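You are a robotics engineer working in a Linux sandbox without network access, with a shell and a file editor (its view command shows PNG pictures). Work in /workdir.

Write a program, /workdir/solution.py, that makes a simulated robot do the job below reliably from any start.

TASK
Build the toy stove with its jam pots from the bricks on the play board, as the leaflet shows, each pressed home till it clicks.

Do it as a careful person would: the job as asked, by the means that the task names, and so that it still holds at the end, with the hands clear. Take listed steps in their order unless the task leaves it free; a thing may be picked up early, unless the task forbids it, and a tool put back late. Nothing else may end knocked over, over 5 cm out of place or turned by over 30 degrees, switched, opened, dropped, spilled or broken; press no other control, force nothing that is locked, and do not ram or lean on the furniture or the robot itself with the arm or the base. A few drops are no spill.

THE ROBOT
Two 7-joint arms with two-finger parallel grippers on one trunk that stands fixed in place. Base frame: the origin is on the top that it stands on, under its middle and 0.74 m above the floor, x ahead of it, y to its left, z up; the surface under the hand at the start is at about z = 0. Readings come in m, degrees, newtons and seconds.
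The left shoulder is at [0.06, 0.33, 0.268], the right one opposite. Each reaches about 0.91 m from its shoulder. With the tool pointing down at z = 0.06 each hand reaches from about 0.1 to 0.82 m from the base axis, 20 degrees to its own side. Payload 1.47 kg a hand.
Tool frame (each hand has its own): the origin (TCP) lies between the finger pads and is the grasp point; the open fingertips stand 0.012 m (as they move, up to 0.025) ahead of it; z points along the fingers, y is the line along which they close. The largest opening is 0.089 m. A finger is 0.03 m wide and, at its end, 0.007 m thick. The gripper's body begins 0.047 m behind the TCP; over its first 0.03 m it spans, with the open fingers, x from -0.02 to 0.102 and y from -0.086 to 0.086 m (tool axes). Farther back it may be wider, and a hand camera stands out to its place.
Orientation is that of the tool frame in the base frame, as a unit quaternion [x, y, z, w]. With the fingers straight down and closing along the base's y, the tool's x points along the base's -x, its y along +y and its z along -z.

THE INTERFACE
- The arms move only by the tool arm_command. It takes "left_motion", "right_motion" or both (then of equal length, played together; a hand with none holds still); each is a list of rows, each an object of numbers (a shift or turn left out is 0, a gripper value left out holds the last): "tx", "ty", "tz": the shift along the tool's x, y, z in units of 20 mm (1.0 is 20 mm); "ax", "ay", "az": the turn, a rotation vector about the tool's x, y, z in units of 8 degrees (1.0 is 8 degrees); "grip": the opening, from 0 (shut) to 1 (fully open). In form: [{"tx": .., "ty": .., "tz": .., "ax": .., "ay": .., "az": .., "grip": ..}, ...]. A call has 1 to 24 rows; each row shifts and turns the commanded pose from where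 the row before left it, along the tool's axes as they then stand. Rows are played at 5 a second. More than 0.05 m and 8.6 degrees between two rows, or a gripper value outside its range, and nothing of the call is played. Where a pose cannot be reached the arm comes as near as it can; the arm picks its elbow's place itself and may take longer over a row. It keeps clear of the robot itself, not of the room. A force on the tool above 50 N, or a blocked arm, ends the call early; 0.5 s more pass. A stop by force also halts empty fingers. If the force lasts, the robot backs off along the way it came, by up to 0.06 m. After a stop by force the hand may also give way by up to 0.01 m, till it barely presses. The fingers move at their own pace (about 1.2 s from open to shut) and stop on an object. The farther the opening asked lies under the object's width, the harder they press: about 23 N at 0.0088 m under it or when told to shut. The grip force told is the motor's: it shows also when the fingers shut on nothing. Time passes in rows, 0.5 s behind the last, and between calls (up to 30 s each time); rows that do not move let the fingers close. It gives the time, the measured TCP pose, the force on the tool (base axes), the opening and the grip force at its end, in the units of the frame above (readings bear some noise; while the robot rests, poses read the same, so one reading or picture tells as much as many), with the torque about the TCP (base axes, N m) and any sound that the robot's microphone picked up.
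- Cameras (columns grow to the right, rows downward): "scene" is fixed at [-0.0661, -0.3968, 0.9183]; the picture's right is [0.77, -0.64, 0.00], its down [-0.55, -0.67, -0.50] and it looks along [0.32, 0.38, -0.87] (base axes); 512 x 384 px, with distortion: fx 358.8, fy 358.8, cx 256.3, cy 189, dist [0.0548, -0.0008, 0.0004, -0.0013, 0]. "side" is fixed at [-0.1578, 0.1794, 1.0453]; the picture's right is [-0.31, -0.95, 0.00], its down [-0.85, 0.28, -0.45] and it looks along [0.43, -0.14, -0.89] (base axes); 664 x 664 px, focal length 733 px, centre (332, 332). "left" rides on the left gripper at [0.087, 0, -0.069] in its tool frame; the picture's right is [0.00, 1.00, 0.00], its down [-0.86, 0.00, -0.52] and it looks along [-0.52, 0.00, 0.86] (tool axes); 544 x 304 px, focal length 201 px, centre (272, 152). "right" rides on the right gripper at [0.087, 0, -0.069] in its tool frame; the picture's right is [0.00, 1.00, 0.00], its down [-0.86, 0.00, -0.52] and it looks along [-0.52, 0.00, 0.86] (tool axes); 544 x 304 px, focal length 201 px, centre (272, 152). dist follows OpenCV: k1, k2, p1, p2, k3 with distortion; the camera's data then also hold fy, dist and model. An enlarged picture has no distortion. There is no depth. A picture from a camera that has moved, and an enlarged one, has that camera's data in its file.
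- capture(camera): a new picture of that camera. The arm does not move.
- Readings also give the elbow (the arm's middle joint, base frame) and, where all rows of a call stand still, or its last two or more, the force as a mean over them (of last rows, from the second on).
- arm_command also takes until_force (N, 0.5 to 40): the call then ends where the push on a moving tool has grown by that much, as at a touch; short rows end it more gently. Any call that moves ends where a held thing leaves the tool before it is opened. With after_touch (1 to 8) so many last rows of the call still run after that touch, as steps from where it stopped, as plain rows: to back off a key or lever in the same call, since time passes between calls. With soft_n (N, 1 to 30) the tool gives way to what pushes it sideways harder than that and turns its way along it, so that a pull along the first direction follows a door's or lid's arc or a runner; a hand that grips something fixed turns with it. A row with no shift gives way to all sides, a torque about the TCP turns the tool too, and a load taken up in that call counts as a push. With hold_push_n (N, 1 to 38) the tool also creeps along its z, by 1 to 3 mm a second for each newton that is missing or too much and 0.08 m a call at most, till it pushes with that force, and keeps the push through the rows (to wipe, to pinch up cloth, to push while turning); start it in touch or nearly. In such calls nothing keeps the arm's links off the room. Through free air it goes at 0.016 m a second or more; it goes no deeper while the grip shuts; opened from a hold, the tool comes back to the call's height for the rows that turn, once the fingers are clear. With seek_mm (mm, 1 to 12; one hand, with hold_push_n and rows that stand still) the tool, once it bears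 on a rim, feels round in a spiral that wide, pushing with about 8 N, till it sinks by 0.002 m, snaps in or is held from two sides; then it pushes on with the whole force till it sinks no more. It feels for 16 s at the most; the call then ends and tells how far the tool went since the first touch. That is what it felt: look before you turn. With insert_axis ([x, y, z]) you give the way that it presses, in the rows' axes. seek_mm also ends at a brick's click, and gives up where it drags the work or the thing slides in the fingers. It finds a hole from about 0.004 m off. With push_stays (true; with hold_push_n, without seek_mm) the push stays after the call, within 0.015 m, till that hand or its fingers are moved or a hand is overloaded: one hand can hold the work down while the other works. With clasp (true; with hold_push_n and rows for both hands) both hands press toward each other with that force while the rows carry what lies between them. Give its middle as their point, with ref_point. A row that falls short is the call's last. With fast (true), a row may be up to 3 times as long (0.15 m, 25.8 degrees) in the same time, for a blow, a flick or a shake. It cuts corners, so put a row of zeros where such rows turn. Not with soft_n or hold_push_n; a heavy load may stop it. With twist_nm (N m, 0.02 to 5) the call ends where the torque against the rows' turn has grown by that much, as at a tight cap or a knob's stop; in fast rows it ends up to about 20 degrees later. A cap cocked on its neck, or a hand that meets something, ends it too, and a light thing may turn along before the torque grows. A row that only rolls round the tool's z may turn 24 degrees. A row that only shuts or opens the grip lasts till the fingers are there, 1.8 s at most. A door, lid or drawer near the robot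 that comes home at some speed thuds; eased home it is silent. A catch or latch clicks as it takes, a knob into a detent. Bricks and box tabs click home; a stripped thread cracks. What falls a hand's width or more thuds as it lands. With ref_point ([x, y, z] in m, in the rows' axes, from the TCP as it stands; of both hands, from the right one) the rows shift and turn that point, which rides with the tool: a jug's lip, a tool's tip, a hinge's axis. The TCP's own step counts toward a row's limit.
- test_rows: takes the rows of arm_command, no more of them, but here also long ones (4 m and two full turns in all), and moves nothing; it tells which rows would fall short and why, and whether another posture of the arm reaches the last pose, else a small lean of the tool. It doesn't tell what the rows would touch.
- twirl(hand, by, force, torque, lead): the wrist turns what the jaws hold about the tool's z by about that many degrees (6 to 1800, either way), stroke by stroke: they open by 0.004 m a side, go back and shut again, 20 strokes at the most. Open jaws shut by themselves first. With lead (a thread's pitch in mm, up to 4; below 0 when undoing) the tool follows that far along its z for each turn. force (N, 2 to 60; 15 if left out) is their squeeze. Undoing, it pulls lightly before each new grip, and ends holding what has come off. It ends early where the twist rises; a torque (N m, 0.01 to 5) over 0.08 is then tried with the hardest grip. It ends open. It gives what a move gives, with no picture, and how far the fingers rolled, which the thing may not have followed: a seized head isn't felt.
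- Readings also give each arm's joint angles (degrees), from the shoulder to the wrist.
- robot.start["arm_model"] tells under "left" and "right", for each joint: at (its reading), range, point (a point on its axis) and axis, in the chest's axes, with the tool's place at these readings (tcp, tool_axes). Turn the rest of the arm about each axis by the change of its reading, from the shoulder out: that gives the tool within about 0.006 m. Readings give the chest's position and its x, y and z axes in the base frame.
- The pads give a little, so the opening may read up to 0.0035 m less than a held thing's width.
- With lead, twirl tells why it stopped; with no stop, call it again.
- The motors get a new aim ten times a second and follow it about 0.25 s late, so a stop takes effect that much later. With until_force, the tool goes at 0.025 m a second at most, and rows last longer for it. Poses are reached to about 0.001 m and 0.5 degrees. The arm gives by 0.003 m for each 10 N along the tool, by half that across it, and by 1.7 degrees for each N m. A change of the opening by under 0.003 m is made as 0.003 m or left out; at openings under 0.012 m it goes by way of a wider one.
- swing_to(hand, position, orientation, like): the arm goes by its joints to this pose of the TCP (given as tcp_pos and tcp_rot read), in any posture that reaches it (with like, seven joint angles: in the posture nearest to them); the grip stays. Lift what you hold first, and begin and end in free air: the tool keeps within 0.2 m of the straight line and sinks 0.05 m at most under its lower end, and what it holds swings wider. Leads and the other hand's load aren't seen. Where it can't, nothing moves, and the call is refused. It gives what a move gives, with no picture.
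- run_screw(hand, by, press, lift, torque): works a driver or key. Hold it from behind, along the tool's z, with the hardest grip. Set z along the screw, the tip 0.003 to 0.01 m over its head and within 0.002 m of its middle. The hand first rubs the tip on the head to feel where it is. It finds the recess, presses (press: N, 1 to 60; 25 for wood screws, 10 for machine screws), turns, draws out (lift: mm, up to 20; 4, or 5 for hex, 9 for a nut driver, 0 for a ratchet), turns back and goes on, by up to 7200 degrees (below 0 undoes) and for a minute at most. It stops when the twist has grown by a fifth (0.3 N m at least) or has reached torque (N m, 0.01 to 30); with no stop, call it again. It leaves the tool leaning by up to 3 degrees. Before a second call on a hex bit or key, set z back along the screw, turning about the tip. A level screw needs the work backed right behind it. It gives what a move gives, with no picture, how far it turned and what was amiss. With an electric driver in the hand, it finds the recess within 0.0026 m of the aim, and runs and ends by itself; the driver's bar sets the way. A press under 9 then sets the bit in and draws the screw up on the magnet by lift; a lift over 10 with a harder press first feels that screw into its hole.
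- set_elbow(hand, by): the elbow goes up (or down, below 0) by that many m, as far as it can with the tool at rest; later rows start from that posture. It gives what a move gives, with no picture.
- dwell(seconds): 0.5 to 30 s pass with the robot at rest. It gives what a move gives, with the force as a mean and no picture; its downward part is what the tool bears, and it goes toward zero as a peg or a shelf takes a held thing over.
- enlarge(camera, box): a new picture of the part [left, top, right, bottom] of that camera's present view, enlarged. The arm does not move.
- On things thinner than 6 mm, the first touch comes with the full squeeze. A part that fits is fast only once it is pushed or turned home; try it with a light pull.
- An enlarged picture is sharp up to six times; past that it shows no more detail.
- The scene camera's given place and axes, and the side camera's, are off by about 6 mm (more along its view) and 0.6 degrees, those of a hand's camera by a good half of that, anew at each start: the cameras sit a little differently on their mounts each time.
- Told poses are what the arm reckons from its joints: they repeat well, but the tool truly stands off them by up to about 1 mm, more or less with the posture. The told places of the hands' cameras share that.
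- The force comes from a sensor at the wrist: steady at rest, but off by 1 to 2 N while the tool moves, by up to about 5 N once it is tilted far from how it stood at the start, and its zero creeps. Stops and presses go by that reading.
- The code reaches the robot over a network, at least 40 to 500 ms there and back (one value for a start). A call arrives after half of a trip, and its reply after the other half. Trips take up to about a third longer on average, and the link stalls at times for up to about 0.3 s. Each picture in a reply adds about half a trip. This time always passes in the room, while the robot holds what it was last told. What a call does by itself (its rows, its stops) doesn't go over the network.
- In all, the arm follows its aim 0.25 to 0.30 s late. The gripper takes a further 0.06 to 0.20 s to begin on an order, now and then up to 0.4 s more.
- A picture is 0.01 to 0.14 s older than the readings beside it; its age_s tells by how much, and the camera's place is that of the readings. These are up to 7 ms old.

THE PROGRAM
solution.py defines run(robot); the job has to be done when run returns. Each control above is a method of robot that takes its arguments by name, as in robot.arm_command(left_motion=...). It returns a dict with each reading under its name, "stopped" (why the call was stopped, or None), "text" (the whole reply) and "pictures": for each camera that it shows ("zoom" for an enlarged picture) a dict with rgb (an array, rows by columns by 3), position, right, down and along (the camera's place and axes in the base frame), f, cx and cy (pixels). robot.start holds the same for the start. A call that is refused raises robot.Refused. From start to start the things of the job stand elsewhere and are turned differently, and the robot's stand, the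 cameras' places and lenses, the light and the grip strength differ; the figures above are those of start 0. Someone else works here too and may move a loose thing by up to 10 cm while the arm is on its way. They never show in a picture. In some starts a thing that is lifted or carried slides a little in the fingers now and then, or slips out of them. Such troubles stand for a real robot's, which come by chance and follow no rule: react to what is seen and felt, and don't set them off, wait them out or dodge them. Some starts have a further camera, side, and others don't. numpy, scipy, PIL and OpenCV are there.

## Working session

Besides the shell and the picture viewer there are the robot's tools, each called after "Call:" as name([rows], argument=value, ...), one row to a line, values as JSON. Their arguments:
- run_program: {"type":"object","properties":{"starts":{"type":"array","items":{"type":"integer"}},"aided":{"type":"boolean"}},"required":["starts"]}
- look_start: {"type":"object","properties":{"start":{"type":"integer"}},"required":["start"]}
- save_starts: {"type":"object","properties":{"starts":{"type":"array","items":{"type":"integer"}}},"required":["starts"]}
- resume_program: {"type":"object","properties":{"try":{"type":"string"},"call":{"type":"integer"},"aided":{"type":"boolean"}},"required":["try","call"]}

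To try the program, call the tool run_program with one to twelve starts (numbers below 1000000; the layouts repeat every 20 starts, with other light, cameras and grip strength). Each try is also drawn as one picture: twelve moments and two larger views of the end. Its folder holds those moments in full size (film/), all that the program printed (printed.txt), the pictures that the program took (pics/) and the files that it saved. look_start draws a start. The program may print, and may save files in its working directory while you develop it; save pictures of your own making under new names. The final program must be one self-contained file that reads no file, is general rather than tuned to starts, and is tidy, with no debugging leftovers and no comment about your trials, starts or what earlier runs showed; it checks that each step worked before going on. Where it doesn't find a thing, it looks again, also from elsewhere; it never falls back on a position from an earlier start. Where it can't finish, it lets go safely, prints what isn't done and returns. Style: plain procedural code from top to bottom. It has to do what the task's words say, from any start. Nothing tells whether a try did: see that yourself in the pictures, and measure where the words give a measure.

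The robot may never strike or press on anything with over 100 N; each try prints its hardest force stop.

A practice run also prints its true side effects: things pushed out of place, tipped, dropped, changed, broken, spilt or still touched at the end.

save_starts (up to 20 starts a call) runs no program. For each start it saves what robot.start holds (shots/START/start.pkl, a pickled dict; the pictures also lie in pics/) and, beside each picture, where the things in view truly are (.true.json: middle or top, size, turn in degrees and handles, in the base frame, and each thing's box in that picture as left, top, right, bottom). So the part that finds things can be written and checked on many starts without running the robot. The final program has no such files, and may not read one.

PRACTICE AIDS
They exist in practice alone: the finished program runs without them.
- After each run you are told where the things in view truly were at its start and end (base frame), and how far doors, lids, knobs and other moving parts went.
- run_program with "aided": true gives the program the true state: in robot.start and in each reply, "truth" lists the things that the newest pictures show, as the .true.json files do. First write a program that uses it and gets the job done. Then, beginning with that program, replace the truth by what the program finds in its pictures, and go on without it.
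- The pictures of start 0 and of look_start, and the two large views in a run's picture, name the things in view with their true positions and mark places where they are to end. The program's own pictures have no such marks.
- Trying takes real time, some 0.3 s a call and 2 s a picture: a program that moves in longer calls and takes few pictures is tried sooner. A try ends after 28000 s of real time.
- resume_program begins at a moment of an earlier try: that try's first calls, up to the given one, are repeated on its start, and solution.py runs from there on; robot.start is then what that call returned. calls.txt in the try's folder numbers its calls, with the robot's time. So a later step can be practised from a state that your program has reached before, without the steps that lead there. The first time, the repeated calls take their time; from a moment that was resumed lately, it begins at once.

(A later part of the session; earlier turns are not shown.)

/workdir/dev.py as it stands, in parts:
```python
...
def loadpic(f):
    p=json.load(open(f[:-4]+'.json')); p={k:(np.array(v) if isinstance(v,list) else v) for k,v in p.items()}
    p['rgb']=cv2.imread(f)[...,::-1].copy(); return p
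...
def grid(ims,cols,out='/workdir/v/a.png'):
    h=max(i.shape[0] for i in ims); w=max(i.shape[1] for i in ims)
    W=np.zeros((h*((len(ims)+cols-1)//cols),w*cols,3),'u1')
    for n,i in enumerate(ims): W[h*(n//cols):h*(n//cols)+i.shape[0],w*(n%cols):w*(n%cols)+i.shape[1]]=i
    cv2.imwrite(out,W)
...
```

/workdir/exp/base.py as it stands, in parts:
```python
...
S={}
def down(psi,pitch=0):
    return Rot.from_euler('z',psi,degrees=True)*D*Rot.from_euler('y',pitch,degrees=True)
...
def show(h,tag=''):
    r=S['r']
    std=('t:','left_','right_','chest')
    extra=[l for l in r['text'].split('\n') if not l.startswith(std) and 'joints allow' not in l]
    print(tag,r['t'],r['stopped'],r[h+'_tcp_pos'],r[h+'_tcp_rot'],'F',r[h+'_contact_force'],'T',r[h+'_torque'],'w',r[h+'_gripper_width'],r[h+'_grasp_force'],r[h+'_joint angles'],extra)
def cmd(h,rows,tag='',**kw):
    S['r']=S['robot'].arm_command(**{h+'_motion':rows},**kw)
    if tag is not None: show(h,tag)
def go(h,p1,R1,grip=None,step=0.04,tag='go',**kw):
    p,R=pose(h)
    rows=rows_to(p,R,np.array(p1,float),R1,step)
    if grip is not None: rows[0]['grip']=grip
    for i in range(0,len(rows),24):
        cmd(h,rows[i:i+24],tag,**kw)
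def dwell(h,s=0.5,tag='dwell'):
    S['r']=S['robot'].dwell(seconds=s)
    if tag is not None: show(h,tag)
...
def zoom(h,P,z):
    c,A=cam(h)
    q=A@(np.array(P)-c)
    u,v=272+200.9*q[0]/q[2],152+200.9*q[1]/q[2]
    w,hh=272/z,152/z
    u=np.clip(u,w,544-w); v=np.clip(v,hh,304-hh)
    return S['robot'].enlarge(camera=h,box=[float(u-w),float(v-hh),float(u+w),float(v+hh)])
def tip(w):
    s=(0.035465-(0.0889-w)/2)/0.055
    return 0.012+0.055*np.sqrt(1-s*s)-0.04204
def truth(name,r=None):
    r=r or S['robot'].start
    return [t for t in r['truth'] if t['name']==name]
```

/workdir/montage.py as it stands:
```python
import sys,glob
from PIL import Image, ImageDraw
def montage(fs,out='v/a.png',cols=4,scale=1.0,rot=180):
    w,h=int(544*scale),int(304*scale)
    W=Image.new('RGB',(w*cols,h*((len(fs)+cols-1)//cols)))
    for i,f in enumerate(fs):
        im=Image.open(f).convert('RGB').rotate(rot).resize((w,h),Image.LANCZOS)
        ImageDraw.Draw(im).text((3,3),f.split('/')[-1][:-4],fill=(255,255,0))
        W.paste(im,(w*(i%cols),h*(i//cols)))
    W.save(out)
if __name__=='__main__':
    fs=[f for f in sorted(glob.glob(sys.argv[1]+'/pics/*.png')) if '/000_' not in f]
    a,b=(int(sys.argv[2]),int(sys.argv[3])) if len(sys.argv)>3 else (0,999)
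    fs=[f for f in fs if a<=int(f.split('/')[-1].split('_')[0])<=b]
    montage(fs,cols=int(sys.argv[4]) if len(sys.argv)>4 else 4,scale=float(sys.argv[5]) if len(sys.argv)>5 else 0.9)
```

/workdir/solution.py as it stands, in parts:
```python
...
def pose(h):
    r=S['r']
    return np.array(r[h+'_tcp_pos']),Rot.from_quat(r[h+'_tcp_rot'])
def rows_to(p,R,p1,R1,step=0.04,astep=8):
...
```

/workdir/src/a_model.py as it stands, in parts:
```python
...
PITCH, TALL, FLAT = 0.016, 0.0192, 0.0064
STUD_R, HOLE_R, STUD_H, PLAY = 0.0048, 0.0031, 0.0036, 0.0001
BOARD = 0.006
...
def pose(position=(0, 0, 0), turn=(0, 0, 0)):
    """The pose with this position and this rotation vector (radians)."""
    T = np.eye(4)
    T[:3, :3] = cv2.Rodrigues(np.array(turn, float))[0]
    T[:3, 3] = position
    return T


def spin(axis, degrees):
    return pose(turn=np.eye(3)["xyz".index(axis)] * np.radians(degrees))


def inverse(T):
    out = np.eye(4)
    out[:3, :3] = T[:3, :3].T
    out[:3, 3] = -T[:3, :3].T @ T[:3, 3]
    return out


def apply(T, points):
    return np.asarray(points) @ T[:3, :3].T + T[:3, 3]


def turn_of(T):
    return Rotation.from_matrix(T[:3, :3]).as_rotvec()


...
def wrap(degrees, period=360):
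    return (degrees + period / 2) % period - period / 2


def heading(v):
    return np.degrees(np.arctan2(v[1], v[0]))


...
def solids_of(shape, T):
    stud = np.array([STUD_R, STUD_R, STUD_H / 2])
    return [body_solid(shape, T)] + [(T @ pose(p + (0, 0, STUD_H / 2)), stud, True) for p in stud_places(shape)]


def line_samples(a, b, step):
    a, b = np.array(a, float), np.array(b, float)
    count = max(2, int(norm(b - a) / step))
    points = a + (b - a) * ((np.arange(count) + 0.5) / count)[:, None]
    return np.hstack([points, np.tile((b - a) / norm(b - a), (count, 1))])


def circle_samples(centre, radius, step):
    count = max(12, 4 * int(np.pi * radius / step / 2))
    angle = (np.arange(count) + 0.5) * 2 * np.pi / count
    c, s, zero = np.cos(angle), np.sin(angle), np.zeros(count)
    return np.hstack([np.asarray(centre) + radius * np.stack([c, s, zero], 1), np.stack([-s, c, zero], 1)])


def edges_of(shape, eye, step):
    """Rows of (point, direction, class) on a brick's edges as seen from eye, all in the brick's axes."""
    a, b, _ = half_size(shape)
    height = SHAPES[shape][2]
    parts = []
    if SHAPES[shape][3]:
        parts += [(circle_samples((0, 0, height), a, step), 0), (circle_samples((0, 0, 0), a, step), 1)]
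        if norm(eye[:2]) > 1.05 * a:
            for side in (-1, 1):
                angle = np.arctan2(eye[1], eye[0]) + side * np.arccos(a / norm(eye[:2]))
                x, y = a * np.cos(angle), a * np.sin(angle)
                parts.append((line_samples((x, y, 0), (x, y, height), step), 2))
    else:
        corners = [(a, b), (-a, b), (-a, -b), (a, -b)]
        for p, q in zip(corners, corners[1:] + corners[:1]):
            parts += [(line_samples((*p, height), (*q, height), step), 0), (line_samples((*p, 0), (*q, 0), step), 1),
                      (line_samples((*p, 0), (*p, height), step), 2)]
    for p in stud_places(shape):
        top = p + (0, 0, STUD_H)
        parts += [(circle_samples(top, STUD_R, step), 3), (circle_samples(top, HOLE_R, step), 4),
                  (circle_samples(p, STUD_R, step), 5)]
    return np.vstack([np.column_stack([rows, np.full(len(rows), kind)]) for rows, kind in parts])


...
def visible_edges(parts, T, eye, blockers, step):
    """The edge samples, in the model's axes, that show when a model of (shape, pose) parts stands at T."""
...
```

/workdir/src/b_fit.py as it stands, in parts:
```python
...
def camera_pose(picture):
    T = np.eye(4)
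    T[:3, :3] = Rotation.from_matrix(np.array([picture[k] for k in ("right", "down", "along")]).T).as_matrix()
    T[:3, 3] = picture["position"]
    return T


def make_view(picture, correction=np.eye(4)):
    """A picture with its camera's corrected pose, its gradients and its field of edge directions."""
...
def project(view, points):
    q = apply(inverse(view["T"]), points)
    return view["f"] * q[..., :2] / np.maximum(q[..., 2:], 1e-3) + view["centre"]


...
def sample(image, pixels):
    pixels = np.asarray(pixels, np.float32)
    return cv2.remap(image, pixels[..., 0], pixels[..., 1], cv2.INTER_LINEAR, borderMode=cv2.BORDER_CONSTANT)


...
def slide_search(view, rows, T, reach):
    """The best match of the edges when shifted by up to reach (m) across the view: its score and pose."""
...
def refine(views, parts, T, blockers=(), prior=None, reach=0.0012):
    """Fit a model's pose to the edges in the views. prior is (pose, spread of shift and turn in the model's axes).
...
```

```bash
cd /workdir; python3 - <<'EOF'
import re
s=open('src/a_model.py').read()
s=s.replace("STUD_R, HOLE_R, STUD_H, PLAY = 0.0048, 0.0031, 0.0036, 0.0001","STUD_R, HOLE_R, STUD_H, PLAY, SEAM = 0.00464, 0.0029, 0.00425, 0.00025, 0.0004")
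s=s.replace("circle_samples((0, 0, 0), a, step), 1)]","circle_samples((0, 0, SEAM), a, step), 1)]")
s=s.replace("line_samples((x, y, 0), (x, y, height), step)","line_samples((x, y, SEAM), (x, y, height), step)")
s=s.replace("(line_samples((*p, 0), (*q, 0), step), 1),\n                      (line_samples((*p, 0), (*p, height), step), 2)]","(line_samples((*p, SEAM), (*q, SEAM), step), 1),\n                      (line_samples((*p, SEAM), (*p, height), step), 2)]")
open('src/a_model.py','w').write(s)
EOF
python3 /tmp/t1.py; cat > /tmp/t3.py <<'EOF'
exec(open('/workdir/dev.py').read())
import pickle
D='/workdir/runs/005_start1/pics/'
res=pickle.load(open('/tmp/res1.pkl','rb'))[:6]
C=[camera_pose(loadpic(D+'%03d_zoom.png'%n)) for n,_,_ in res]
M=[inverse(c)@r[2] for c,r in zip(C,res)]
def resid(x):
    X=pose(x[:3],x[3:6]); P=pose((x[6],x[7],x[9]))@spin('z',x[8])
    out=[]
    for c,m in zip(C,M):
        E=inverse(P)@c@X@m
        out+=list(E[:3,3]*1e3)+list(np.degrees(turn_of(E))*3)
    return np.array(out+[(x[9]-0.006)*1e3*W])
for W in (0.01,3):
  r=least_squares(resid,[0,0,0,0,0,0,.278,.059,-88,0.006])
  print(r.x[:3]*1e3,np.degrees(r.x[3:6]),r.x[6:]); print(r.fun[:-1].reshape(-1,6).round(2))
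EOF
python3 /tmp/t3.py
```

```text
5 base plate 0.72 0.75 [275.84  61.96   4.23] rv [ -0.43   0.04 -88.03] grain 0.060 t 0.33 ['0.72', '0.86', '0.85', '0.78', '0.98', '0.74']
9 base plate 0.74 0.76 [275.76  57.22   4.45] rv [  0.02  -0.45 -88.07] grain 0.062 t 0.35 ['0.92', '0.93', '0.77', '0.75', '0.94', '0.83']
13 base plate 0.68 0.74 [280.32  57.16   4.92] rv [  0.29  -0.08 -88.02] grain 0.066 t 0.36 ['0.81', '0.67', '0.85', '0.68', '0.97', '0.81']
16 base plate 0.68 0.73 [280.74  61.08   4.53] rv [  0.05   0.37 -88.04] grain 0.069 t 0.35 ['0.88', '0.46', '0.29', '0.65', '0.93', '0.86']
20 base plate 0.64 0.77 [275.83  57.91   4.16] rv [  0.05  -0.22 -88.06] grain 0.081 t 0.39 ['0.70', '0.00', '0.00', '0.75', '0.96', '0.88']
23 base plate 0.75 0.75 [275.43  56.92   4.71] rv [ -0.16  -0.51 -88.  ] grain 0.059 t 0.36 ['0.92', '0.89', '0.81', '0.82', '0.90', '0.85']
34 2x3 brick 0.56 0.84 [291.13 194.79   5.22] rv [   0.04   -0.14 -125.44] grain 0.058 t 0.14 ['0.89', '0.59', '0.63', '0.82', '0.99', '0.69']
38 2x3 brick 0.55 0.86 [295.32 196.62   5.04] rv [   0.15    0.18 -125.5 ] grain 0.052 t 0.14 ['0.84', '0.51', '0.52', '0.88', '0.99', '0.69']
41 round brick 0.63 0.84 [296.22 264.28   4.52] rv [-0.32  0.03 55.32] grain 0.053 t 0.10 ['0.87', '0.87', '0.92', '0.80', '0.98', '0.86']
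45 round brick 0.65 0.88 [299.61 265.75   4.54] rv [ 0.06 -0.54 55.25] grain 0.051 t 0.10 ['0.87', '0.84', '0.83', '0.90', '0.98', '0.86']
56 2x3 brick 0.58 0.86 [377.2   80.14   4.5 ] rv [  0.07  -0.13 -52.15] grain 0.060 t 0.14 ['0.90', '0.00', '0.24', '0.78', '0.98', '0.81']
60 2x3 brick 0.68 0.90 [381.02  81.57   4.76] rv [  0.35  -0.11 -52.07] grain 0.062 t 0.14 ['0.93', '0.62', '0.74', '0.82', '0.98', '0.88']
66 3x3 plate 0.71 0.93 [286.25 -67.24   9.79] rv [-0.13  0.01 42.04] grain 0.039 t 0.14 ['0.98', '0.99', '0.94', '0.89', '0.99', '0.92']
71 round brick 0.72 0.92 [ 224.32 -159.1     9.78] rv [ -0.15  -0.01 105.21] grain 0.038 t 0.09 ['0.92', '0.93', '0.96', '0.91', '0.99', '0.91']
76 round plate 0.77 0.93 [ 262.09 -338.86    3.37] rv [ -0.02   0.2  108.02] grain 0.037 t 0.08 ['0.94', '0.94', '1.00', '0.93', '0.99', '0.94']
81 round plate 0.59 0.94 [ 121.14 -163.25    3.5 ] rv [  0.03   0.01 164.13] grain 0.033 t 0.09 ['0.81', '0.96', '1.00', '0.90', '0.92', '0.95']
86 1x6 brick 0.40 0.96 [ 94.71 -90.52   3.74] rv [  -0.42   -0.46 -137.38] grain 0.034 t 0.17 ['0.41', '0.57', '0.00', '0.46', '0.50', '0.46']
[-1.86922045  0.99780114  0.34871712] [-0.37491243 -0.17942065  0.21791639] [  0.27807978   0.0595066  -88.31606612   0.00535091]
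[[-0.04  0.01 -0.35 -0.17 -0.03  0.03]
 [ 0.16  0.08 -0.13  0.22 -0.25 -0.1 ]
 [-0.05  0.14  0.35 -0.24 -0.07  0.04]
 [ 0.09 -0.07 -0.05 -0.2   0.03 -0.01]
 [ 0.01  0.02  0.05  0.01  0.48 -0.07]
 [-0.18 -0.16  0.14 -0.32 -0.4   0.12]]
[-1.86425641  1.36212411 -0.18231969] [-0.3716416  -0.18087279  0.21976435] [  0.27807948   0.05947824 -88.31839419   0.00599382]
[[-0.07  0.04 -0.36 -0.18 -0.03  0.03]
 [ 0.1   0.08 -0.14  0.22 -0.26 -0.1 ]
 [-0.08  0.11  0.34 -0.23 -0.07  0.04]
 [ 0.09 -0.08 -0.06 -0.2   0.04 -0.01]
 [ 0.17  0.01  0.02  0.    0.47 -0.07]
 [-0.22 -0.16  0.13 -0.32 -0.41  0.12]]
```

```bash
cd /workdir; cat > exp/e3.py <<'EOF'
def TT(h):
    p,R=pose_(h); T=np.eye(4); T[:3,:3]=R.as_matrix(); T[:3,3]=p; return T
def gotoT(h,T,**kw):
    go(h,T[:3,3],Rot.from_matrix(T[:3,:3]),**kw)
def fingers(T,w):
    return [(T@pose((0,s*(w/2+0.006),tip(w)-0.04)),np.array([0.016,0.007,0.041]),False) for s in (-1,1)]
def run(robot):
    S['robot']=robot; S['r']=robot.start
    X=pose(np.array([-1.864,1.362,-0.182])*1e-3,np.radians([-0.372,-0.181,0.22]))
    h='left'
    go('right',[0.3,-0.4,0.25],D,tag=None)
    b=truth('black two-by-three brick')[0]; pl=truth('green base plate')[0]
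    c=np.array(b['centre']); psi=(b['yaw']-90+20)%180-20
    R=down(psi)
    go(h,[c[0],c[1],0.09],R,grip=0.75,tag=None)
    zt=b['foot_top_z'][0]+0.007+tip(0.048)
    go(h,[c[0],c[1],zt],R,step=0.02,tag=None)
    cmd(h,[{'grip':0.0}],'close')
    H=inverse(TT(h))@pose((c[0],c[1],0.006))@spin('z',b['yaw'])
    go(h,[c[0],c[1],0.1],R,tag=None)
    P=pose((pl['centre'][0],pl['centre'][1],0.006))@spin('z',pl['yaw'])
    seat=pose((0,-0.008,FLAT))@spin('z',90)
    if abs(wrap(heading((P@seat@inverse(H))[:3,0])+90))>90: seat=seat@spin('z',180)
    gotoT(h,pose((0,0,0.06))@P@seat@inverse(H),tag=None)
    gotoT(h,pose((0,0,0.008))@P@seat@inverse(H)); dwell(h)
    def measure():
        nonlocal H,P
        T=TT(h)
        v1=make_view(zoom(h,(T@H)[:3,3]+(0,0,0.015),3.5)['pictures']['zoom'],X)
        v2=make_view(zoom(h,P[:3,3],1.7)['pictures']['zoom'],X)
        parts=[('2x3 brick',np.eye(4))]; bl=fingers(T,0.0476)
        B=T@H
        s,B=slide_search(v1,visible_edges(parts,B,v1['T'][:3,3],bl,0.001),B,0.003)
        B,q=refine([v1],parts,B,bl)
        H=inverse(T)@B
        bl=bl+solids_of('2x3 brick',B); parts=[('base plate',np.eye(4))]
        s2,P=slide_search(v2,visible_edges(parts,P,v2['T'][:3,3],bl,0.002),P,0.005)
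        P,q2=refine([v2],parts,P,bl)
        print('H',fmt(H),q,'P',fmt(P),q2,'rel',fmt(inverse(P@seat)@B))
    measure()
    def rel(): return fmt(inverse(P@seat)@TT(h)@H)
    for i in range(5):
        gotoT(h,pose((0,0,0.007))@P@seat@inverse(H),tag=None); print('servo',rel())
    for k in ('tx','ty'):
      for sg in (1,-1):
        for i in range(5):
            cmd(h,[{k:0.01*sg}],None); print(k,sg,rel(),S['r']['left_joint angles'])
    for i in range(2):
        gotoT(h,pose((0,0,0.007))@P@seat@inverse(H),tag=None); print('servo',rel())
    measure()
    for off in ((0,0),(0.6,0),(1.2,0),(0,0.6),(0,1.2),(-0.6,0),(-1.2,0),(0,-0.6),(0,-1.2),(0,0)):
        for i in range(2): gotoT(h,P@seat@pose((off[0]*1e-3,off[1]*1e-3,0.006))@inverse(H),tag=None)
        print(off,'before',rel())
        cmd(h,[{'tz':0.04}]*8,None,until_force=3); print('   touch',rel(),S['r']['left_contact_force'],S['r']['stopped'] is not None, 'click' in S['r']['text'])
        if off==(0,0) and S['r']['t']>0 and S.get('second'): break
        S['second']=True
        cmd(h,[{'tz':-0.15}],None)
    for i in range(14):
        cmd(h,[{'tz':0.05},{},{}],'press'); print('      ',rel())
        if 'click' in S['r']['text']: break
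    measure()
EOF
cat > mk.sh <<'EOF'
#!/bin/bash
# mk.sh exp/eN.py : library + old helpers + experiment
cd /workdir
(cat src/*.py; sed -e 's/def pose(h)/def pose_(h)/; s/=pose(h)/=pose_(h)/' exp/base.py; echo "def fmt(T):
    return '%s rv %s'%(np.round(T[:3,3]*1000,2),np.round(Rotation.from_matrix(T[:3,:3]).as_euler('xyz',degrees=True),2))
np.set_printoptions(suppress=True,linewidth=200)"; cat $1) > solution.py
EOF
chmod +x mk.sh; ./mk.sh exp/e3.py; python3 -m py_compile solution.py
```

```text
(no output)
```

Call:
run_program(starts=[1], aided=true)

```text
start 1: the program ran to its end; ended at 103 s after 89 calls; force stops 0; side effects: toy is still touched; picture: runs/006_start1/film.png
truly, at the start (base frame, m): green base plate middle [0.278, 0.059, 0.011], turned -88.0 degrees; black two-by-three brick middle [0.427, 0.349, 0.018], turned -168.0 degrees; white two-by-three brick middle [0.209, 0.423, 0.015], turned 87.0 degrees; white two-by-three brick middle [0.576, 0.347, 0.012], turned 173.0 degrees; orange two-by-three brick middle [0.378, 0.083, 0.018], turned -52.0 degrees; white two-by-three brick middle [0.292, 0.198, 0.018], turned -126.0 degrees; white two-by-three brick middle [0.397, 0.192, 0.018], turned -34.0 degrees; dark grey three-by-three building plate middle [0.33, -0.335, 0.005], turned 85.0 degrees; dark grey three-by-three building plate middle [0.283, -0.068, 0.011], turned 42.0 degrees; white one-by-six brick middle [0.094, -0.093, 0.012], turned -137.0 degrees; purple round brick middle [0.221, -0.16, 0.018], turned 105.0 degrees; blue round brick middle [0.55, 0.405, 0.012], turned -38.0 degrees; red round plate middle [0.259, -0.339, 0.005], turned 108.0 degrees; blue round brick middle [0.297, 0.267,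 0.018], turned 55.0 degrees; yellow one-by-two brick middle [0.193, 0.07, 0.016], turned -172.0 degrees; black round plate middle [0.12, -0.166, 0.005], turned 164.0 degrees
truly, at the end (base frame, m): green base plate middle [0.278, 0.059, 0.011], turned -88.0 degrees; black two-by-three brick middle [0.27, 0.058, 0.024], turned -178.0 degrees; white two-by-three brick middle [0.209, 0.423, 0.015], turned 87.0 degrees; white two-by-three brick middle [0.576, 0.347, 0.012], turned 173.0 degrees; orange two-by-three brick middle [0.378, 0.083, 0.018], turned -52.0 degrees; white two-by-three brick middle [0.292, 0.198, 0.018], turned -126.0 degrees; white two-by-three brick middle [0.397, 0.192, 0.018], turned -34.0 degrees; dark grey three-by-three building plate middle [0.33, -0.335, 0.005], turned 85.0 degrees; dark grey three-by-three building plate middle [0.283, -0.068, 0.011], turned 42.0 degrees; white one-by-six brick middle [0.094, -0.093, 0.012], turned -137.0 degrees; purple round brick middle [0.221, -0.16, 0.018], turned 105.0 degrees; blue round brick middle [0.55, 0.405, 0.012], turned -38.0 degrees; red round plate middle [0.259, -0.339, 0.005], turned 108.0 degrees; blue round brick middle [0.297, 0.267, 0.018], turned 55.0 degrees; yellow one-by-two brick middle [0.194, 0.07, 0.016], turned -172.0 degrees; black round plate middle [0.12, -0.166, 0.005], turned 164.0 degrees
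 [ 0.31 -0.39  0.32] [0.0, -0.1, -0.3] True False
(0, -1.2) before [ 0.15 -0.99  5.71] rv [ 0.07  0.03 -0.16]
   touch [ 0.26 -0.89  2.31] rv [ 0.07  0.03 -0.09] [0.3, -0.1, 0.0] True False
(0, 0) before [-0.17 -0.14  5.91] rv [ 0.15  0.11 -0.16]
   touch [ 0.54 -0.05  2.21] rv [ 0.15  0.11 -0.16] [-0.2, 0.0, 0.0] True False
press 91.6 None [0.2695, 0.0583, 0.0445] [0.717, -0.697, 0.004, 0.001] F [-0.8, 1.0, 2.5] T [0.0, 0.07, -0.01] w 0.0476 27.8 [37.8, -2.0, 14.8, 155.4, 1.2, 26.0, -36.9] []
       [ 0.58 -0.09  2.21] rv [ 0.07  0.03 -0.16]
press 92.9 None [0.2695, 0.0582, 0.0445] [0.717, -0.697, 0.004, 0.001] F [-1.6, 1.8, 5.4] T [0.05, 0.07, 0.02] w 0.0476 27.4 [37.8, -2.0, 14.8, 155.4, 1.2, 26.0, -36.8] []
       [0.58 0.01 2.21] rv [ 0.07  0.03 -0.16]
press 94.2 None [0.2696, 0.0582, 0.0444] [0.717, -0.697, 0.004, 0.001] F [-2.2, 2.8, 7.8] T [0.07, 0.07, 0.0] w 0.0476 27.9 [37.8, -1.9, 14.8, 155.4, 1.2, 26.0, -36.8] []
       [0.48 0.01 2.11] rv [ 0.07  0.03 -0.16]
press 95.5 None [0.2696, 0.0581, 0.0442] [0.717, -0.697, 0.004, 0.001] F [-3.0, 3.7, 10.2] T [0.09, 0.09, -0.02] w 0.0476 27.0 [37.8, -1.8, 14.8, 155.3, 1.1, 26.0, -36.8] []
       [0.48 0.11 1.91] rv [ 0.07  0.03 -0.16]
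press 96.8 None [0.2697, 0.058, 0.044] [0.718, -0.696, 0.003, 0.0] F [-3.8, 4.4, 13.1] T [0.15, 0.12, 0.02] w 0.0476 27.6 [37.8, -1.8, 14.8, 155.3, 1.1, 26.0, -36.7] []
       [0.39 0.13 1.71] rv [-0.09  0.03 -0.  ]
press 98.2 None [0.2698, 0.0579, 0.044] [0.718, -0.696, 0.003, 0.0] F [-3.5, 4.3, 12.9] T [0.13, 0.08, -0.01] w 0.0476 27.3 [37.8, -1.8, 14.8, 155.3, 1.1, 26.0, -36.7] []
       [0.29 0.23 1.71] rv [-0.09  0.03 -0.  ]
press 99.5 None [0.2697, 0.0578, 0.0429] [0.718, -0.696, 0.002, 0.0] F [-4.2, 4.3, 13.5] T [0.16, 0.09, 0.04] w 0.0476 27.6 [37.7, -1.4, 14.8, 155.1, 0.7, 26.0, -36.4] []
       [0.44 0.29 0.62] rv [-0.18 -0.05 -0.  ]
press 100.8 None [0.2697, 0.0576, 0.0415] [0.717, -0.697, 0.002, 0.0] F [-4.0, 4.3, 12.7] T [0.13, 0.1, 0.04] w 0.0476 27.5 [37.7, -1.1, 14.8, 155.1, 0.6, 25.7, -36.3] []
       [ 0.44  0.49 -0.78] rv [-0.18 -0.05 -0.17]
press 102.1 None [0.2698, 0.0575, 0.0411] [0.717, -0.697, 0.002, 0.0] F [-4.5, 5.1, 14.9] T [0.12, 0.16, 0.05] w 0.0476 27.3 [37.7, -1.0, 14.8, 155.1, 0.6, 25.6, -36.4] ['heard: click']
       [ 0.35  0.6  -1.18] rv [-0.18 -0.05 -0.17]
H [-1.11  0.01 28.67] rv [179.56   0.14  90.05] 0.8362311430254383 P [277.77  58.63   6.07] rv [  0.06   0.15 -88.36] 0.7432458099474447 rel [-0.08 -0.14 -0.04] rv [-0.12 -0.04 -0.07]
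```

```bash
cd /workdir; cut -c1-250 $(ls -d runs/* | tail -1)/printed.txt
```

```text
close 9.1 None [0.4279, 0.3484, 0.0361] [0.777, -0.629, 0.003, -0.001] F [-0.1, -0.1, 0.0] T [0.02, -0.01, 0.0] w 0.0476 27.5 [16.0, 4.1, -18.5, 150.3, 3.4, 25.6, -83.5] []
go 15.4 None [0.2705, 0.0576, 0.0506] [0.719, -0.695, 0.002, 0.0] F [0.0, 0.0, -0.2] T [0.01, 0.0, 0.01] w 0.0476 27.2 [38.2, -2.9, 14.3, 154.9, 1.4, 27.7, -36.8] []
dwell 16.6 None [0.2705, 0.0576, 0.0506] [0.719, -0.695, 0.002, 0.0] F [0.1, -0.2, -0.1] T [0.03, 0.01, 0.0] w 0.0476 27.4 [38.2, -2.9, 14.3, 154.9, 1.4, 27.7, -36.8] []
H [-1.11  0.03 29.99] rv [179.64   0.07  90.16] 0.8507623076506418 P [278.21  59.43   5.96] rv [  0.08   0.17 -88.34] 0.7548114260019845 rel [-0.31  0.55  8.25] rv [-0.02  0.01  0.12]
servo [-0.41  0.35  7.15] rv [-0.02  0.01  0.12]
servo [1.08 0.11 7.15] rv [-0.02  0.01  0.12]
servo [-0.51  0.46  7.15] rv [-0.02  0.01  0.12]
servo [ 0.22 -0.75  6.94] rv [ 0.38  0.25 -0.2 ]
servo [-0.27  0.32  6.75] rv [-0.27 -0.07 -0.21]
tx 1 [-0.41  0.47  6.85] rv [-0.19  0.01 -0.21] [38.2, -2.5, 14.4, 154.7, 1.1, 27.7, -36.7]
tx 1 [-0.41  0.57  6.85] rv [-0.19  0.01 -0.21] [38.2, -2.5, 14.4, 154.7, 1.1, 27.7, -36.7]
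tx 1 [-0.41  0.47  6.85] rv [-0.19  0.01 -0.21] [38.2, -2.5, 14.4, 154.7, 1.1, 27.7, -36.7]
tx 1 [-0.41  0.47  6.85] rv [-0.19  0.01 -0.21] [38.2, -2.5, 14.4, 154.7, 1.1, 27.7, -36.7]
tx 1 [-0.68  1.58  6.96] rv [-0.19  0.01 -0.21] [38.2, -2.3, 14.4, 154.5, 1.0, 27.7, -36.6]
tx -1 [-0.68  1.48  6.96] rv [-0.19  0.01 -0.21] [38.2, -2.4, 14.4, 154.5, 1.0, 27.7, -36.6]
tx -1 [-0.68  1.48  6.96] rv [-0.19  0.01 -0.21] [38.2, -2.4, 14.4, 154.5, 1.0, 27.7, -36.6]
tx -1 [-0.42  0.37  6.85] rv [-0.19  0.01 -0.21] [38.2, -2.5, 14.4, 154.7, 1.1, 27.7, -36.7]
tx -1 [-0.32  0.37  6.75] rv [-0.19  0.01 -0.21] [38.2, -2.5, 14.4, 154.7, 1.0, 27.7, -36.7]
tx -1 [-0.42  0.37  6.75] rv [-0.19  0.01 -0.21] [38.2, -2.5, 14.4, 154.7, 1.0, 27.7, -36.7]
ty 1 [-0.42  0.37  6.75] rv [-0.19  0.01 -0.21] [38.2, -2.5, 14.4, 154.7, 1.0, 27.7, -36.7]
ty 1 [-0.42  0.37  6.75] rv [-0.19  0.01 -0.21] [38.2, -2.5, 14.4, 154.7, 1.0, 27.7, -36.7]
ty 1 [-0.32  0.37  6.75] rv [-0.19  0.01 -0.21] [38.2, -2.5, 14.4, 154.7, 1.0, 27.7, -36.7]
ty 1 [-0.32  0.37  6.75] rv [-0.19  0.01 -0.21] [38.2, -2.5, 14.4, 154.7, 1.0, 27.7, -36.7]
ty 1 [0.7  0.74 6.76] rv [-0.19  0.01 -0.21] [38.3, -2.5, 14.5, 154.8, 1.1, 27.6, -36.6]
ty -1 [0.69 0.64 6.76] rv [-0.19  0.01 -0.21] [38.2, -2.5, 14.5, 154.8, 1.1, 27.6, -36.6]
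ty -1 [0.69 0.64 6.76] rv [-0.19  0.01 -0.21] [38.2, -2.5, 14.5, 154.8, 1.1, 27.6, -36.6]
ty -1 [-0.41  0.47  6.55] rv [-0.19  0.01 -0.21] [38.2, -2.5, 14.4, 154.7, 1.0, 27.6, -36.7]
ty -1 [-0.31  0.47  6.55] rv [-0.19  0.01 -0.21] [38.2, -2.5, 14.4, 154.7, 1.0, 27.6, -36.7]
ty -1 [-0.31  0.47  6.55] rv [-0.19  0.01 -0.21] [38.2, -2.5, 14.4, 154.7, 1.0, 27.6, -36.7]
servo [ 0.26 -0.35  7.65] rv [-0.19  0.01 -0.21]
servo [-0.16  0.07  6.25] rv [0.22 0.08 0.44]
H [-1.16 -0.02 29.87] rv [179.53   0.13  90.13] 0.8453678228562417 P [278.2   59.43   6.02] rv [  0.08   0.13 -88.35] 0.7615618499586031 rel [-0.21  0.02  6.31] rv [0.07 0.02 0.48]
(0, 0) before [-0.16 -0.02  6.21] rv [-0.01  0.11 -0.  ]
   touch [-0.01  0.07  3.31] rv [ 0.14 -0.38 -0.01] [0.0, -0.1, -0.6] True False
(0.6, 0) before [ 0.4  -0.81  5.82] rv [-0.34 -0.05 -0.16]
   touch [ 0.25 -0.64  3.32] rv [-0.42 -0.13 -0.09] [0.5, 0.2, -0.1] True False
(1.2, 0) before [0.99 0.09 5.71] rv [0.07 0.02 0.48]
   touch [ 1.19 -0.21  3.31] rv [0.07 0.02 0.48] [0.4, 0.0, 0.0] True False
(0, 0.6) before [0.19 0.51 5.91] rv [ 0.07  0.03 -0.09]
   touch [0.1  0.62 3.31] rv [ 0.07  0.03 -0.09] [0.0, -0.1, 0.1] True False
(0, 1.2) before [-0.41  1.48  6.02] rv [-0.01  0.11  0.32]
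   touch [-0.16  1.63  2.31] rv [0.07 0.02 0.48] [0.0, -0.1, -0.1] True False
(-0.6, 0) before [-0.57 -0.31  5.81] rv [-0.01  0.11 -0.16]
   touch [-0.82 -0.05  2.21] rv [ 0.07  0.03 -0.16] [0.2, 0.1, -0.2] True False
(-1.2, 0) before [-0.62  0.03  5.91] rv [ 0.07  0.03 -0.16]
   touch [-0.62 -0.06  2.31] rv [ 0.07  0.03 -0.16] [0.2, 0.2, 0.0] True False
(0, -0.6) before [0.8  0.12 5.81] rv [ 0.31 -0.39  0.32]
   touch [1.2  0.12 2.31] rv [ 0.31 -0.39  0.32] [0.0, -0.1, -0.3] True False
(0, -1.2) before [ 0.15 -0.99  5.71] rv [ 0.07  0.03 -0.16]
   touch [ 0.26 -0.89  2.31] rv [ 0.07  0.03 -0.09] [0.3, -0.1, 0.0] True False
(0, 0) before [-0.17 -0.14  5.91] rv [ 0.15  0.11 -0.16]
   touch [ 0.54 -0.05  2.21] rv [ 0.15  0.11 -0.16] [-0.2, 0.0, 0.0] True False
press 91.6 None [0.2695, 0.0583, 0.0445] [0.717, -0.697, 0.004, 0.001] F [-0.8, 1.0, 2.5] T [0.0, 0.07, -0.01] w 0.0476 27.8 [37.8, -2.0, 14.8, 155.4, 1.2, 26.0, -36.9] []
       [ 0.58 -0.09  2.21] rv [ 0.07  0.03 -0.16]
press 92.9 None [0.2695, 0.0582, 0.0445] [0.717, -0.697, 0.004, 0.001] F [-1.6, 1.8, 5.4] T [0.05, 0.07, 0.02] w 0.0476 27.4 [37.8, -2.0, 14.8, 155.4, 1.2, 26.0, -36.8] []
       [0.58 0.01 2.21] rv [ 0.07  0.03 -0.16]
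press 94.2 None [0.2696, 0.0582, 0.0444] [0.717, -0.697, 0.004, 0.001] F [-2.2, 2.8, 7.8] T [0.07, 0.07, 0.0] w 0.0476 27.9 [37.8, -1.9, 14.8, 155.4, 1.2, 26.0, -36.8] []
       [0.48 0.01 2.11] rv [ 0.07  0.03 -0.16]
press 95.5 None [0.2696, 0.0581, 0.0442] [0.717, -0.697, 0.004, 0.001] F [-3.0, 3.7, 10.2] T [0.09, 0.09, -0.02] w 0.0476 27.0 [37.8, -1.8, 14.8, 155.3, 1.1, 26.0, -36.8] []
       [0.48 0.11 1.91] rv [ 0.07  0.03 -0.16]
press 96.8 None [0.2697, 0.058, 0.044] [0.718, -0.696, 0.003, 0.0] F [-3.8, 4.4, 13.1] T [0.15, 0.12, 0.02] w 0.0476 27.6 [37.8, -1.8, 14.8, 155.3, 1.1, 26.0, -36.7] []
       [0.39 0.13 1.71] rv [-0.09  0.03 -0.  ]
press 98.2 None [0.2698, 0.0579, 0.044] [0.718, -0.696, 0.003, 0.0] F [-3.5, 4.3, 12.9] T [0.13, 0.08, -0.01] w 0.0476 27.3 [37.8, -1.8, 14.8, 155.3, 1.1, 26.0, -36.7] []
       [0.29 0.23 1.71] rv [-0.09  0.03 -0.  ]
press 99.5 None [0.2697, 0.0578, 0.0429] [0.718, -0.696, 0.002, 0.0] F [-4.2, 4.3, 13.5] T [0.16, 0.09, 0.04] w 0.0476 27.6 [37.7, -1.4, 14.8, 155.1, 0.7, 26.0, -36.4] []
       [0.44 0.29 0.62] rv [-0.18 -0.05 -0.  ]
press 100.8 None [0.2697, 0.0576, 0.0415] [0.717, -0.697, 0.002, 0.0] F [-4.0, 4.3, 12.7] T [0.13, 0.1, 0.04] w 0.0476 27.5 [37.7, -1.1, 14.8, 155.1, 0.6, 25.7, -36.3] []
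       [ 0.44  0.49 -0.78] rv [-0.18 -0.05 -0.17]
press 102.1 None [0.2698, 0.0575, 0.0411] [0.717, -0.697, 0.002, 0.0] F [-4.5, 5.1, 14.9] T [0.12, 0.16, 0.05] w 0.0476 27.3 [37.7, -1.0, 14.8, 155.1, 0.6, 25.6, -36.4] ['heard: click']
       [ 0.35  0.6  -1.18] rv [-0.18 -0.05 -0.17]
H [-1.11  0.01 28.67] rv [179.56   0.14  90.05] 0.8362311430254383 P [277.77  58.63   6.07] rv [  0.06   0.15 -88.36] 0.7432458099474447 rel [-0.08 -0.14 -0.04] rv [-0.12 -0.04 -0.07]
```

```bash
cd /workdir
cat > /tmp/t4.py <<'EOF'
exec(open('/workdir/dev.py').read())
import pickle
X=pose(np.array([-1.864,1.362,-0.182])*1e-3,np.radians([-0.372,-0.181,0.22]))
def plane(v,T,ax,val,ra,rb,res,gain=2.5):
    a=np.arange(ra[0],ra[1],res); b=np.arange(rb[0],rb[1],res); A,B=np.meshgrid(a,b)
    P=np.stack([np.full_like(A,val),A,B],-1) if ax=='x' else np.stack([A,np.full_like(A,val),B],-1)
    im=np.clip(255*(sample(v['rgb'],project(v,apply(T,P)))/255*gain)**0.7,0,255).astype('u1')[...,::-1].copy()
    st=0.01 if res<0.0004 else 0.02
    for x in np.arange(np.ceil(ra[0]/st)*st,ra[1],st):
        c=int((x-ra[0])/res); cv2.line(im,(c,0),(c,8),(0,0,255),1); cv2.putText(im,'%d'%round(x*1000),(c-8,20),0,0.3,(0,0,255))
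        for y in np.arange(np.ceil(rb[0]/st)*st,rb[1],st): cv2.circle(im,(c,int((y-rb[0])/res)),1,(0,0,255),-1)
    for y in np.arange(np.ceil(rb[0]/st)*st,rb[1],st):
        c=int((y-rb[0])/res); cv2.putText(im,'%d'%round(y*1000),(2,c+3),0,0.3,(0,0,255))
    return im
ims=[]
for n in (26,30):
    p=loadpic('/workdir/runs/005_start1/pics/%03d_left.png'%n); v=make_view(p,X)
    a=np.radians(31.1); M=np.eye(4); M[:3,:3]=np.array([[0,1,0],[-np.cos(a),0,-np.sin(a)],[-np.sin(a),0,np.cos(a)]]).T; M[:3,3]=[0.087,0,-0.069]
    T=v['told']@inverse(M)
    ims.append(plane(v,T,'x',0.015,(-0.095,0.095),(-0.07,0.04),0.00025))
for s,h in ((6,'left'),(4,'right')):
    d=pickle.load(open(f'/workdir/shots/{s}/start.pkl','rb')); v=make_view(d['pictures']['side'])
    T=pose(d[h+'_tcp_pos'])@spin('y',180)
    ims.append(plane(v,T,'y',0,(-0.19,0.19),(-0.33,0.05),0.0006,1.3))
grid(ims,2)
EOF
python3 /tmp/t4.py
```

```text
(no output)
```

View /workdir/v/a.png

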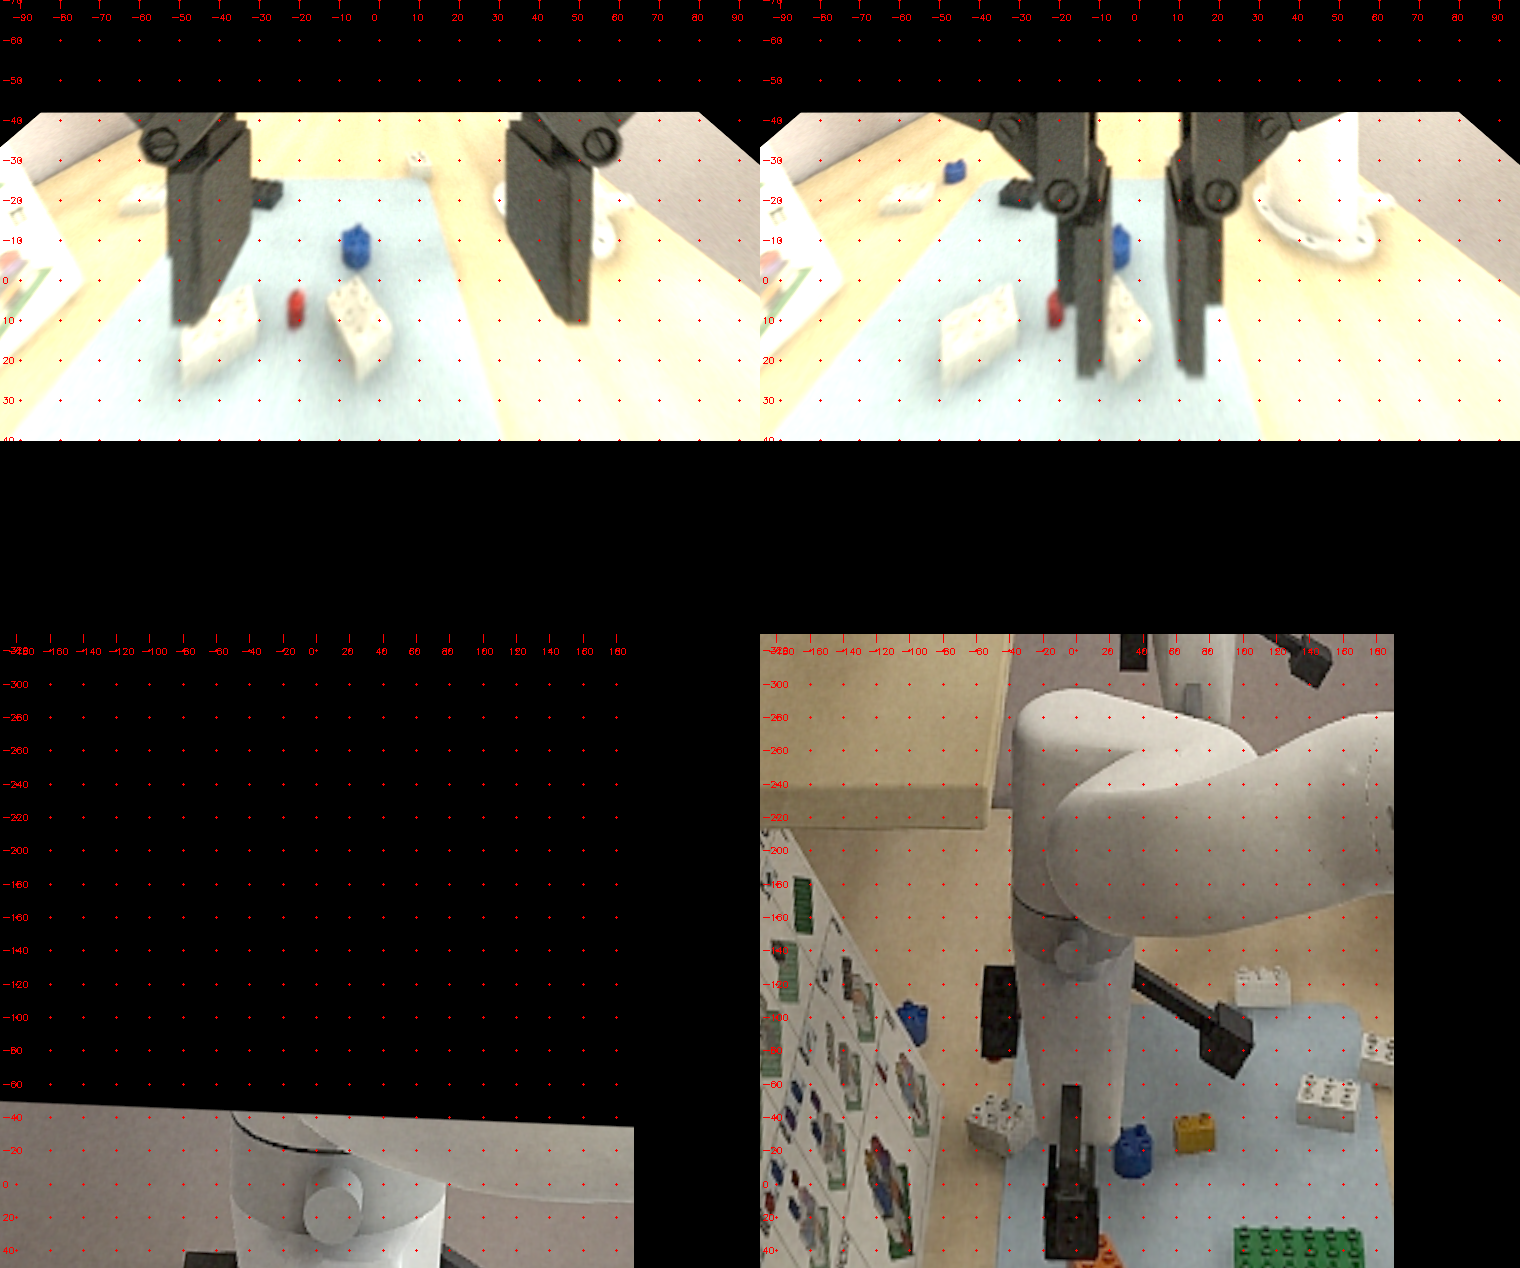

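```bash
cd /workdir
cat > exp/e4.py <<'EOF'
def longrows(h,targets):
    p,R=pose_(h); rows=[]
    for p1,R1 in targets:
        p1=np.array(p1,float)
        d=R.inv().apply(p1-p)/0.02; a=(R.inv()*R1).as_rotvec(degrees=True)/8
        rows.append(dict(zip(('tx','ty','tz','ax','ay','az'),map(float,[*d,*a])))); p,R=p1,R1
    return rows
def run(robot):
    S['robot']=robot; S['r']=robot.start
    t0=time.time(); h='left'
    y=truth('green base plate')[0]['centre'][1]
    go('right',[0.3,-0.35,0.22],D,tag=None)
    go(h,[0.35,0.33,0.2],down(90),tag=None); go(h,[0.35,0.33,0.15],down(180),tag='go')
    S['r']=robot.set_elbow(hand=h,by=0.2); show(h,'elbow')
    sh=np.array([0.06,0.33,0])
    for az in ((0,) if y<0.1 else (100,)):
      for tilt in (0,15,30,45):
        for rel in (25,90,180,270,335):
            e=np.array([np.cos(np.radians(az)),np.sin(np.radians(az)),0])
            R=Rot.from_rotvec(np.cross([0,0,1],e)*tilt,degrees=True)*down(az+rel)
            e2=np.array([np.cos(np.radians(az/2)),np.sin(np.radians(az/2)),0])
            tg=[(sh+0.3*e2+(0,0,0.12),down(az/2+(180+rel)/2)),(sh+0.28*e+(0,0,0.04),R)]+[(sh+(0.26-0.01*i)*e+(0,0,0.04),R) for i in range(21)]
            r=robot.test_rows(left_motion=longrows(h,tg))
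            m=re.search(r'row (\d+)',r['text'])
            print(az,tilt,rel,'rmin %.2f'%(0.26-0.01*(int(m.group(1))-4)) if m else None,re.sub(r'(, \d+)+','..',r['text'])[23:230])
    print(time.time()-t0,time.time()%10000,t0%10000)
import re
EOF
./mk.sh exp/e4.py
```

```text
(no output)
```

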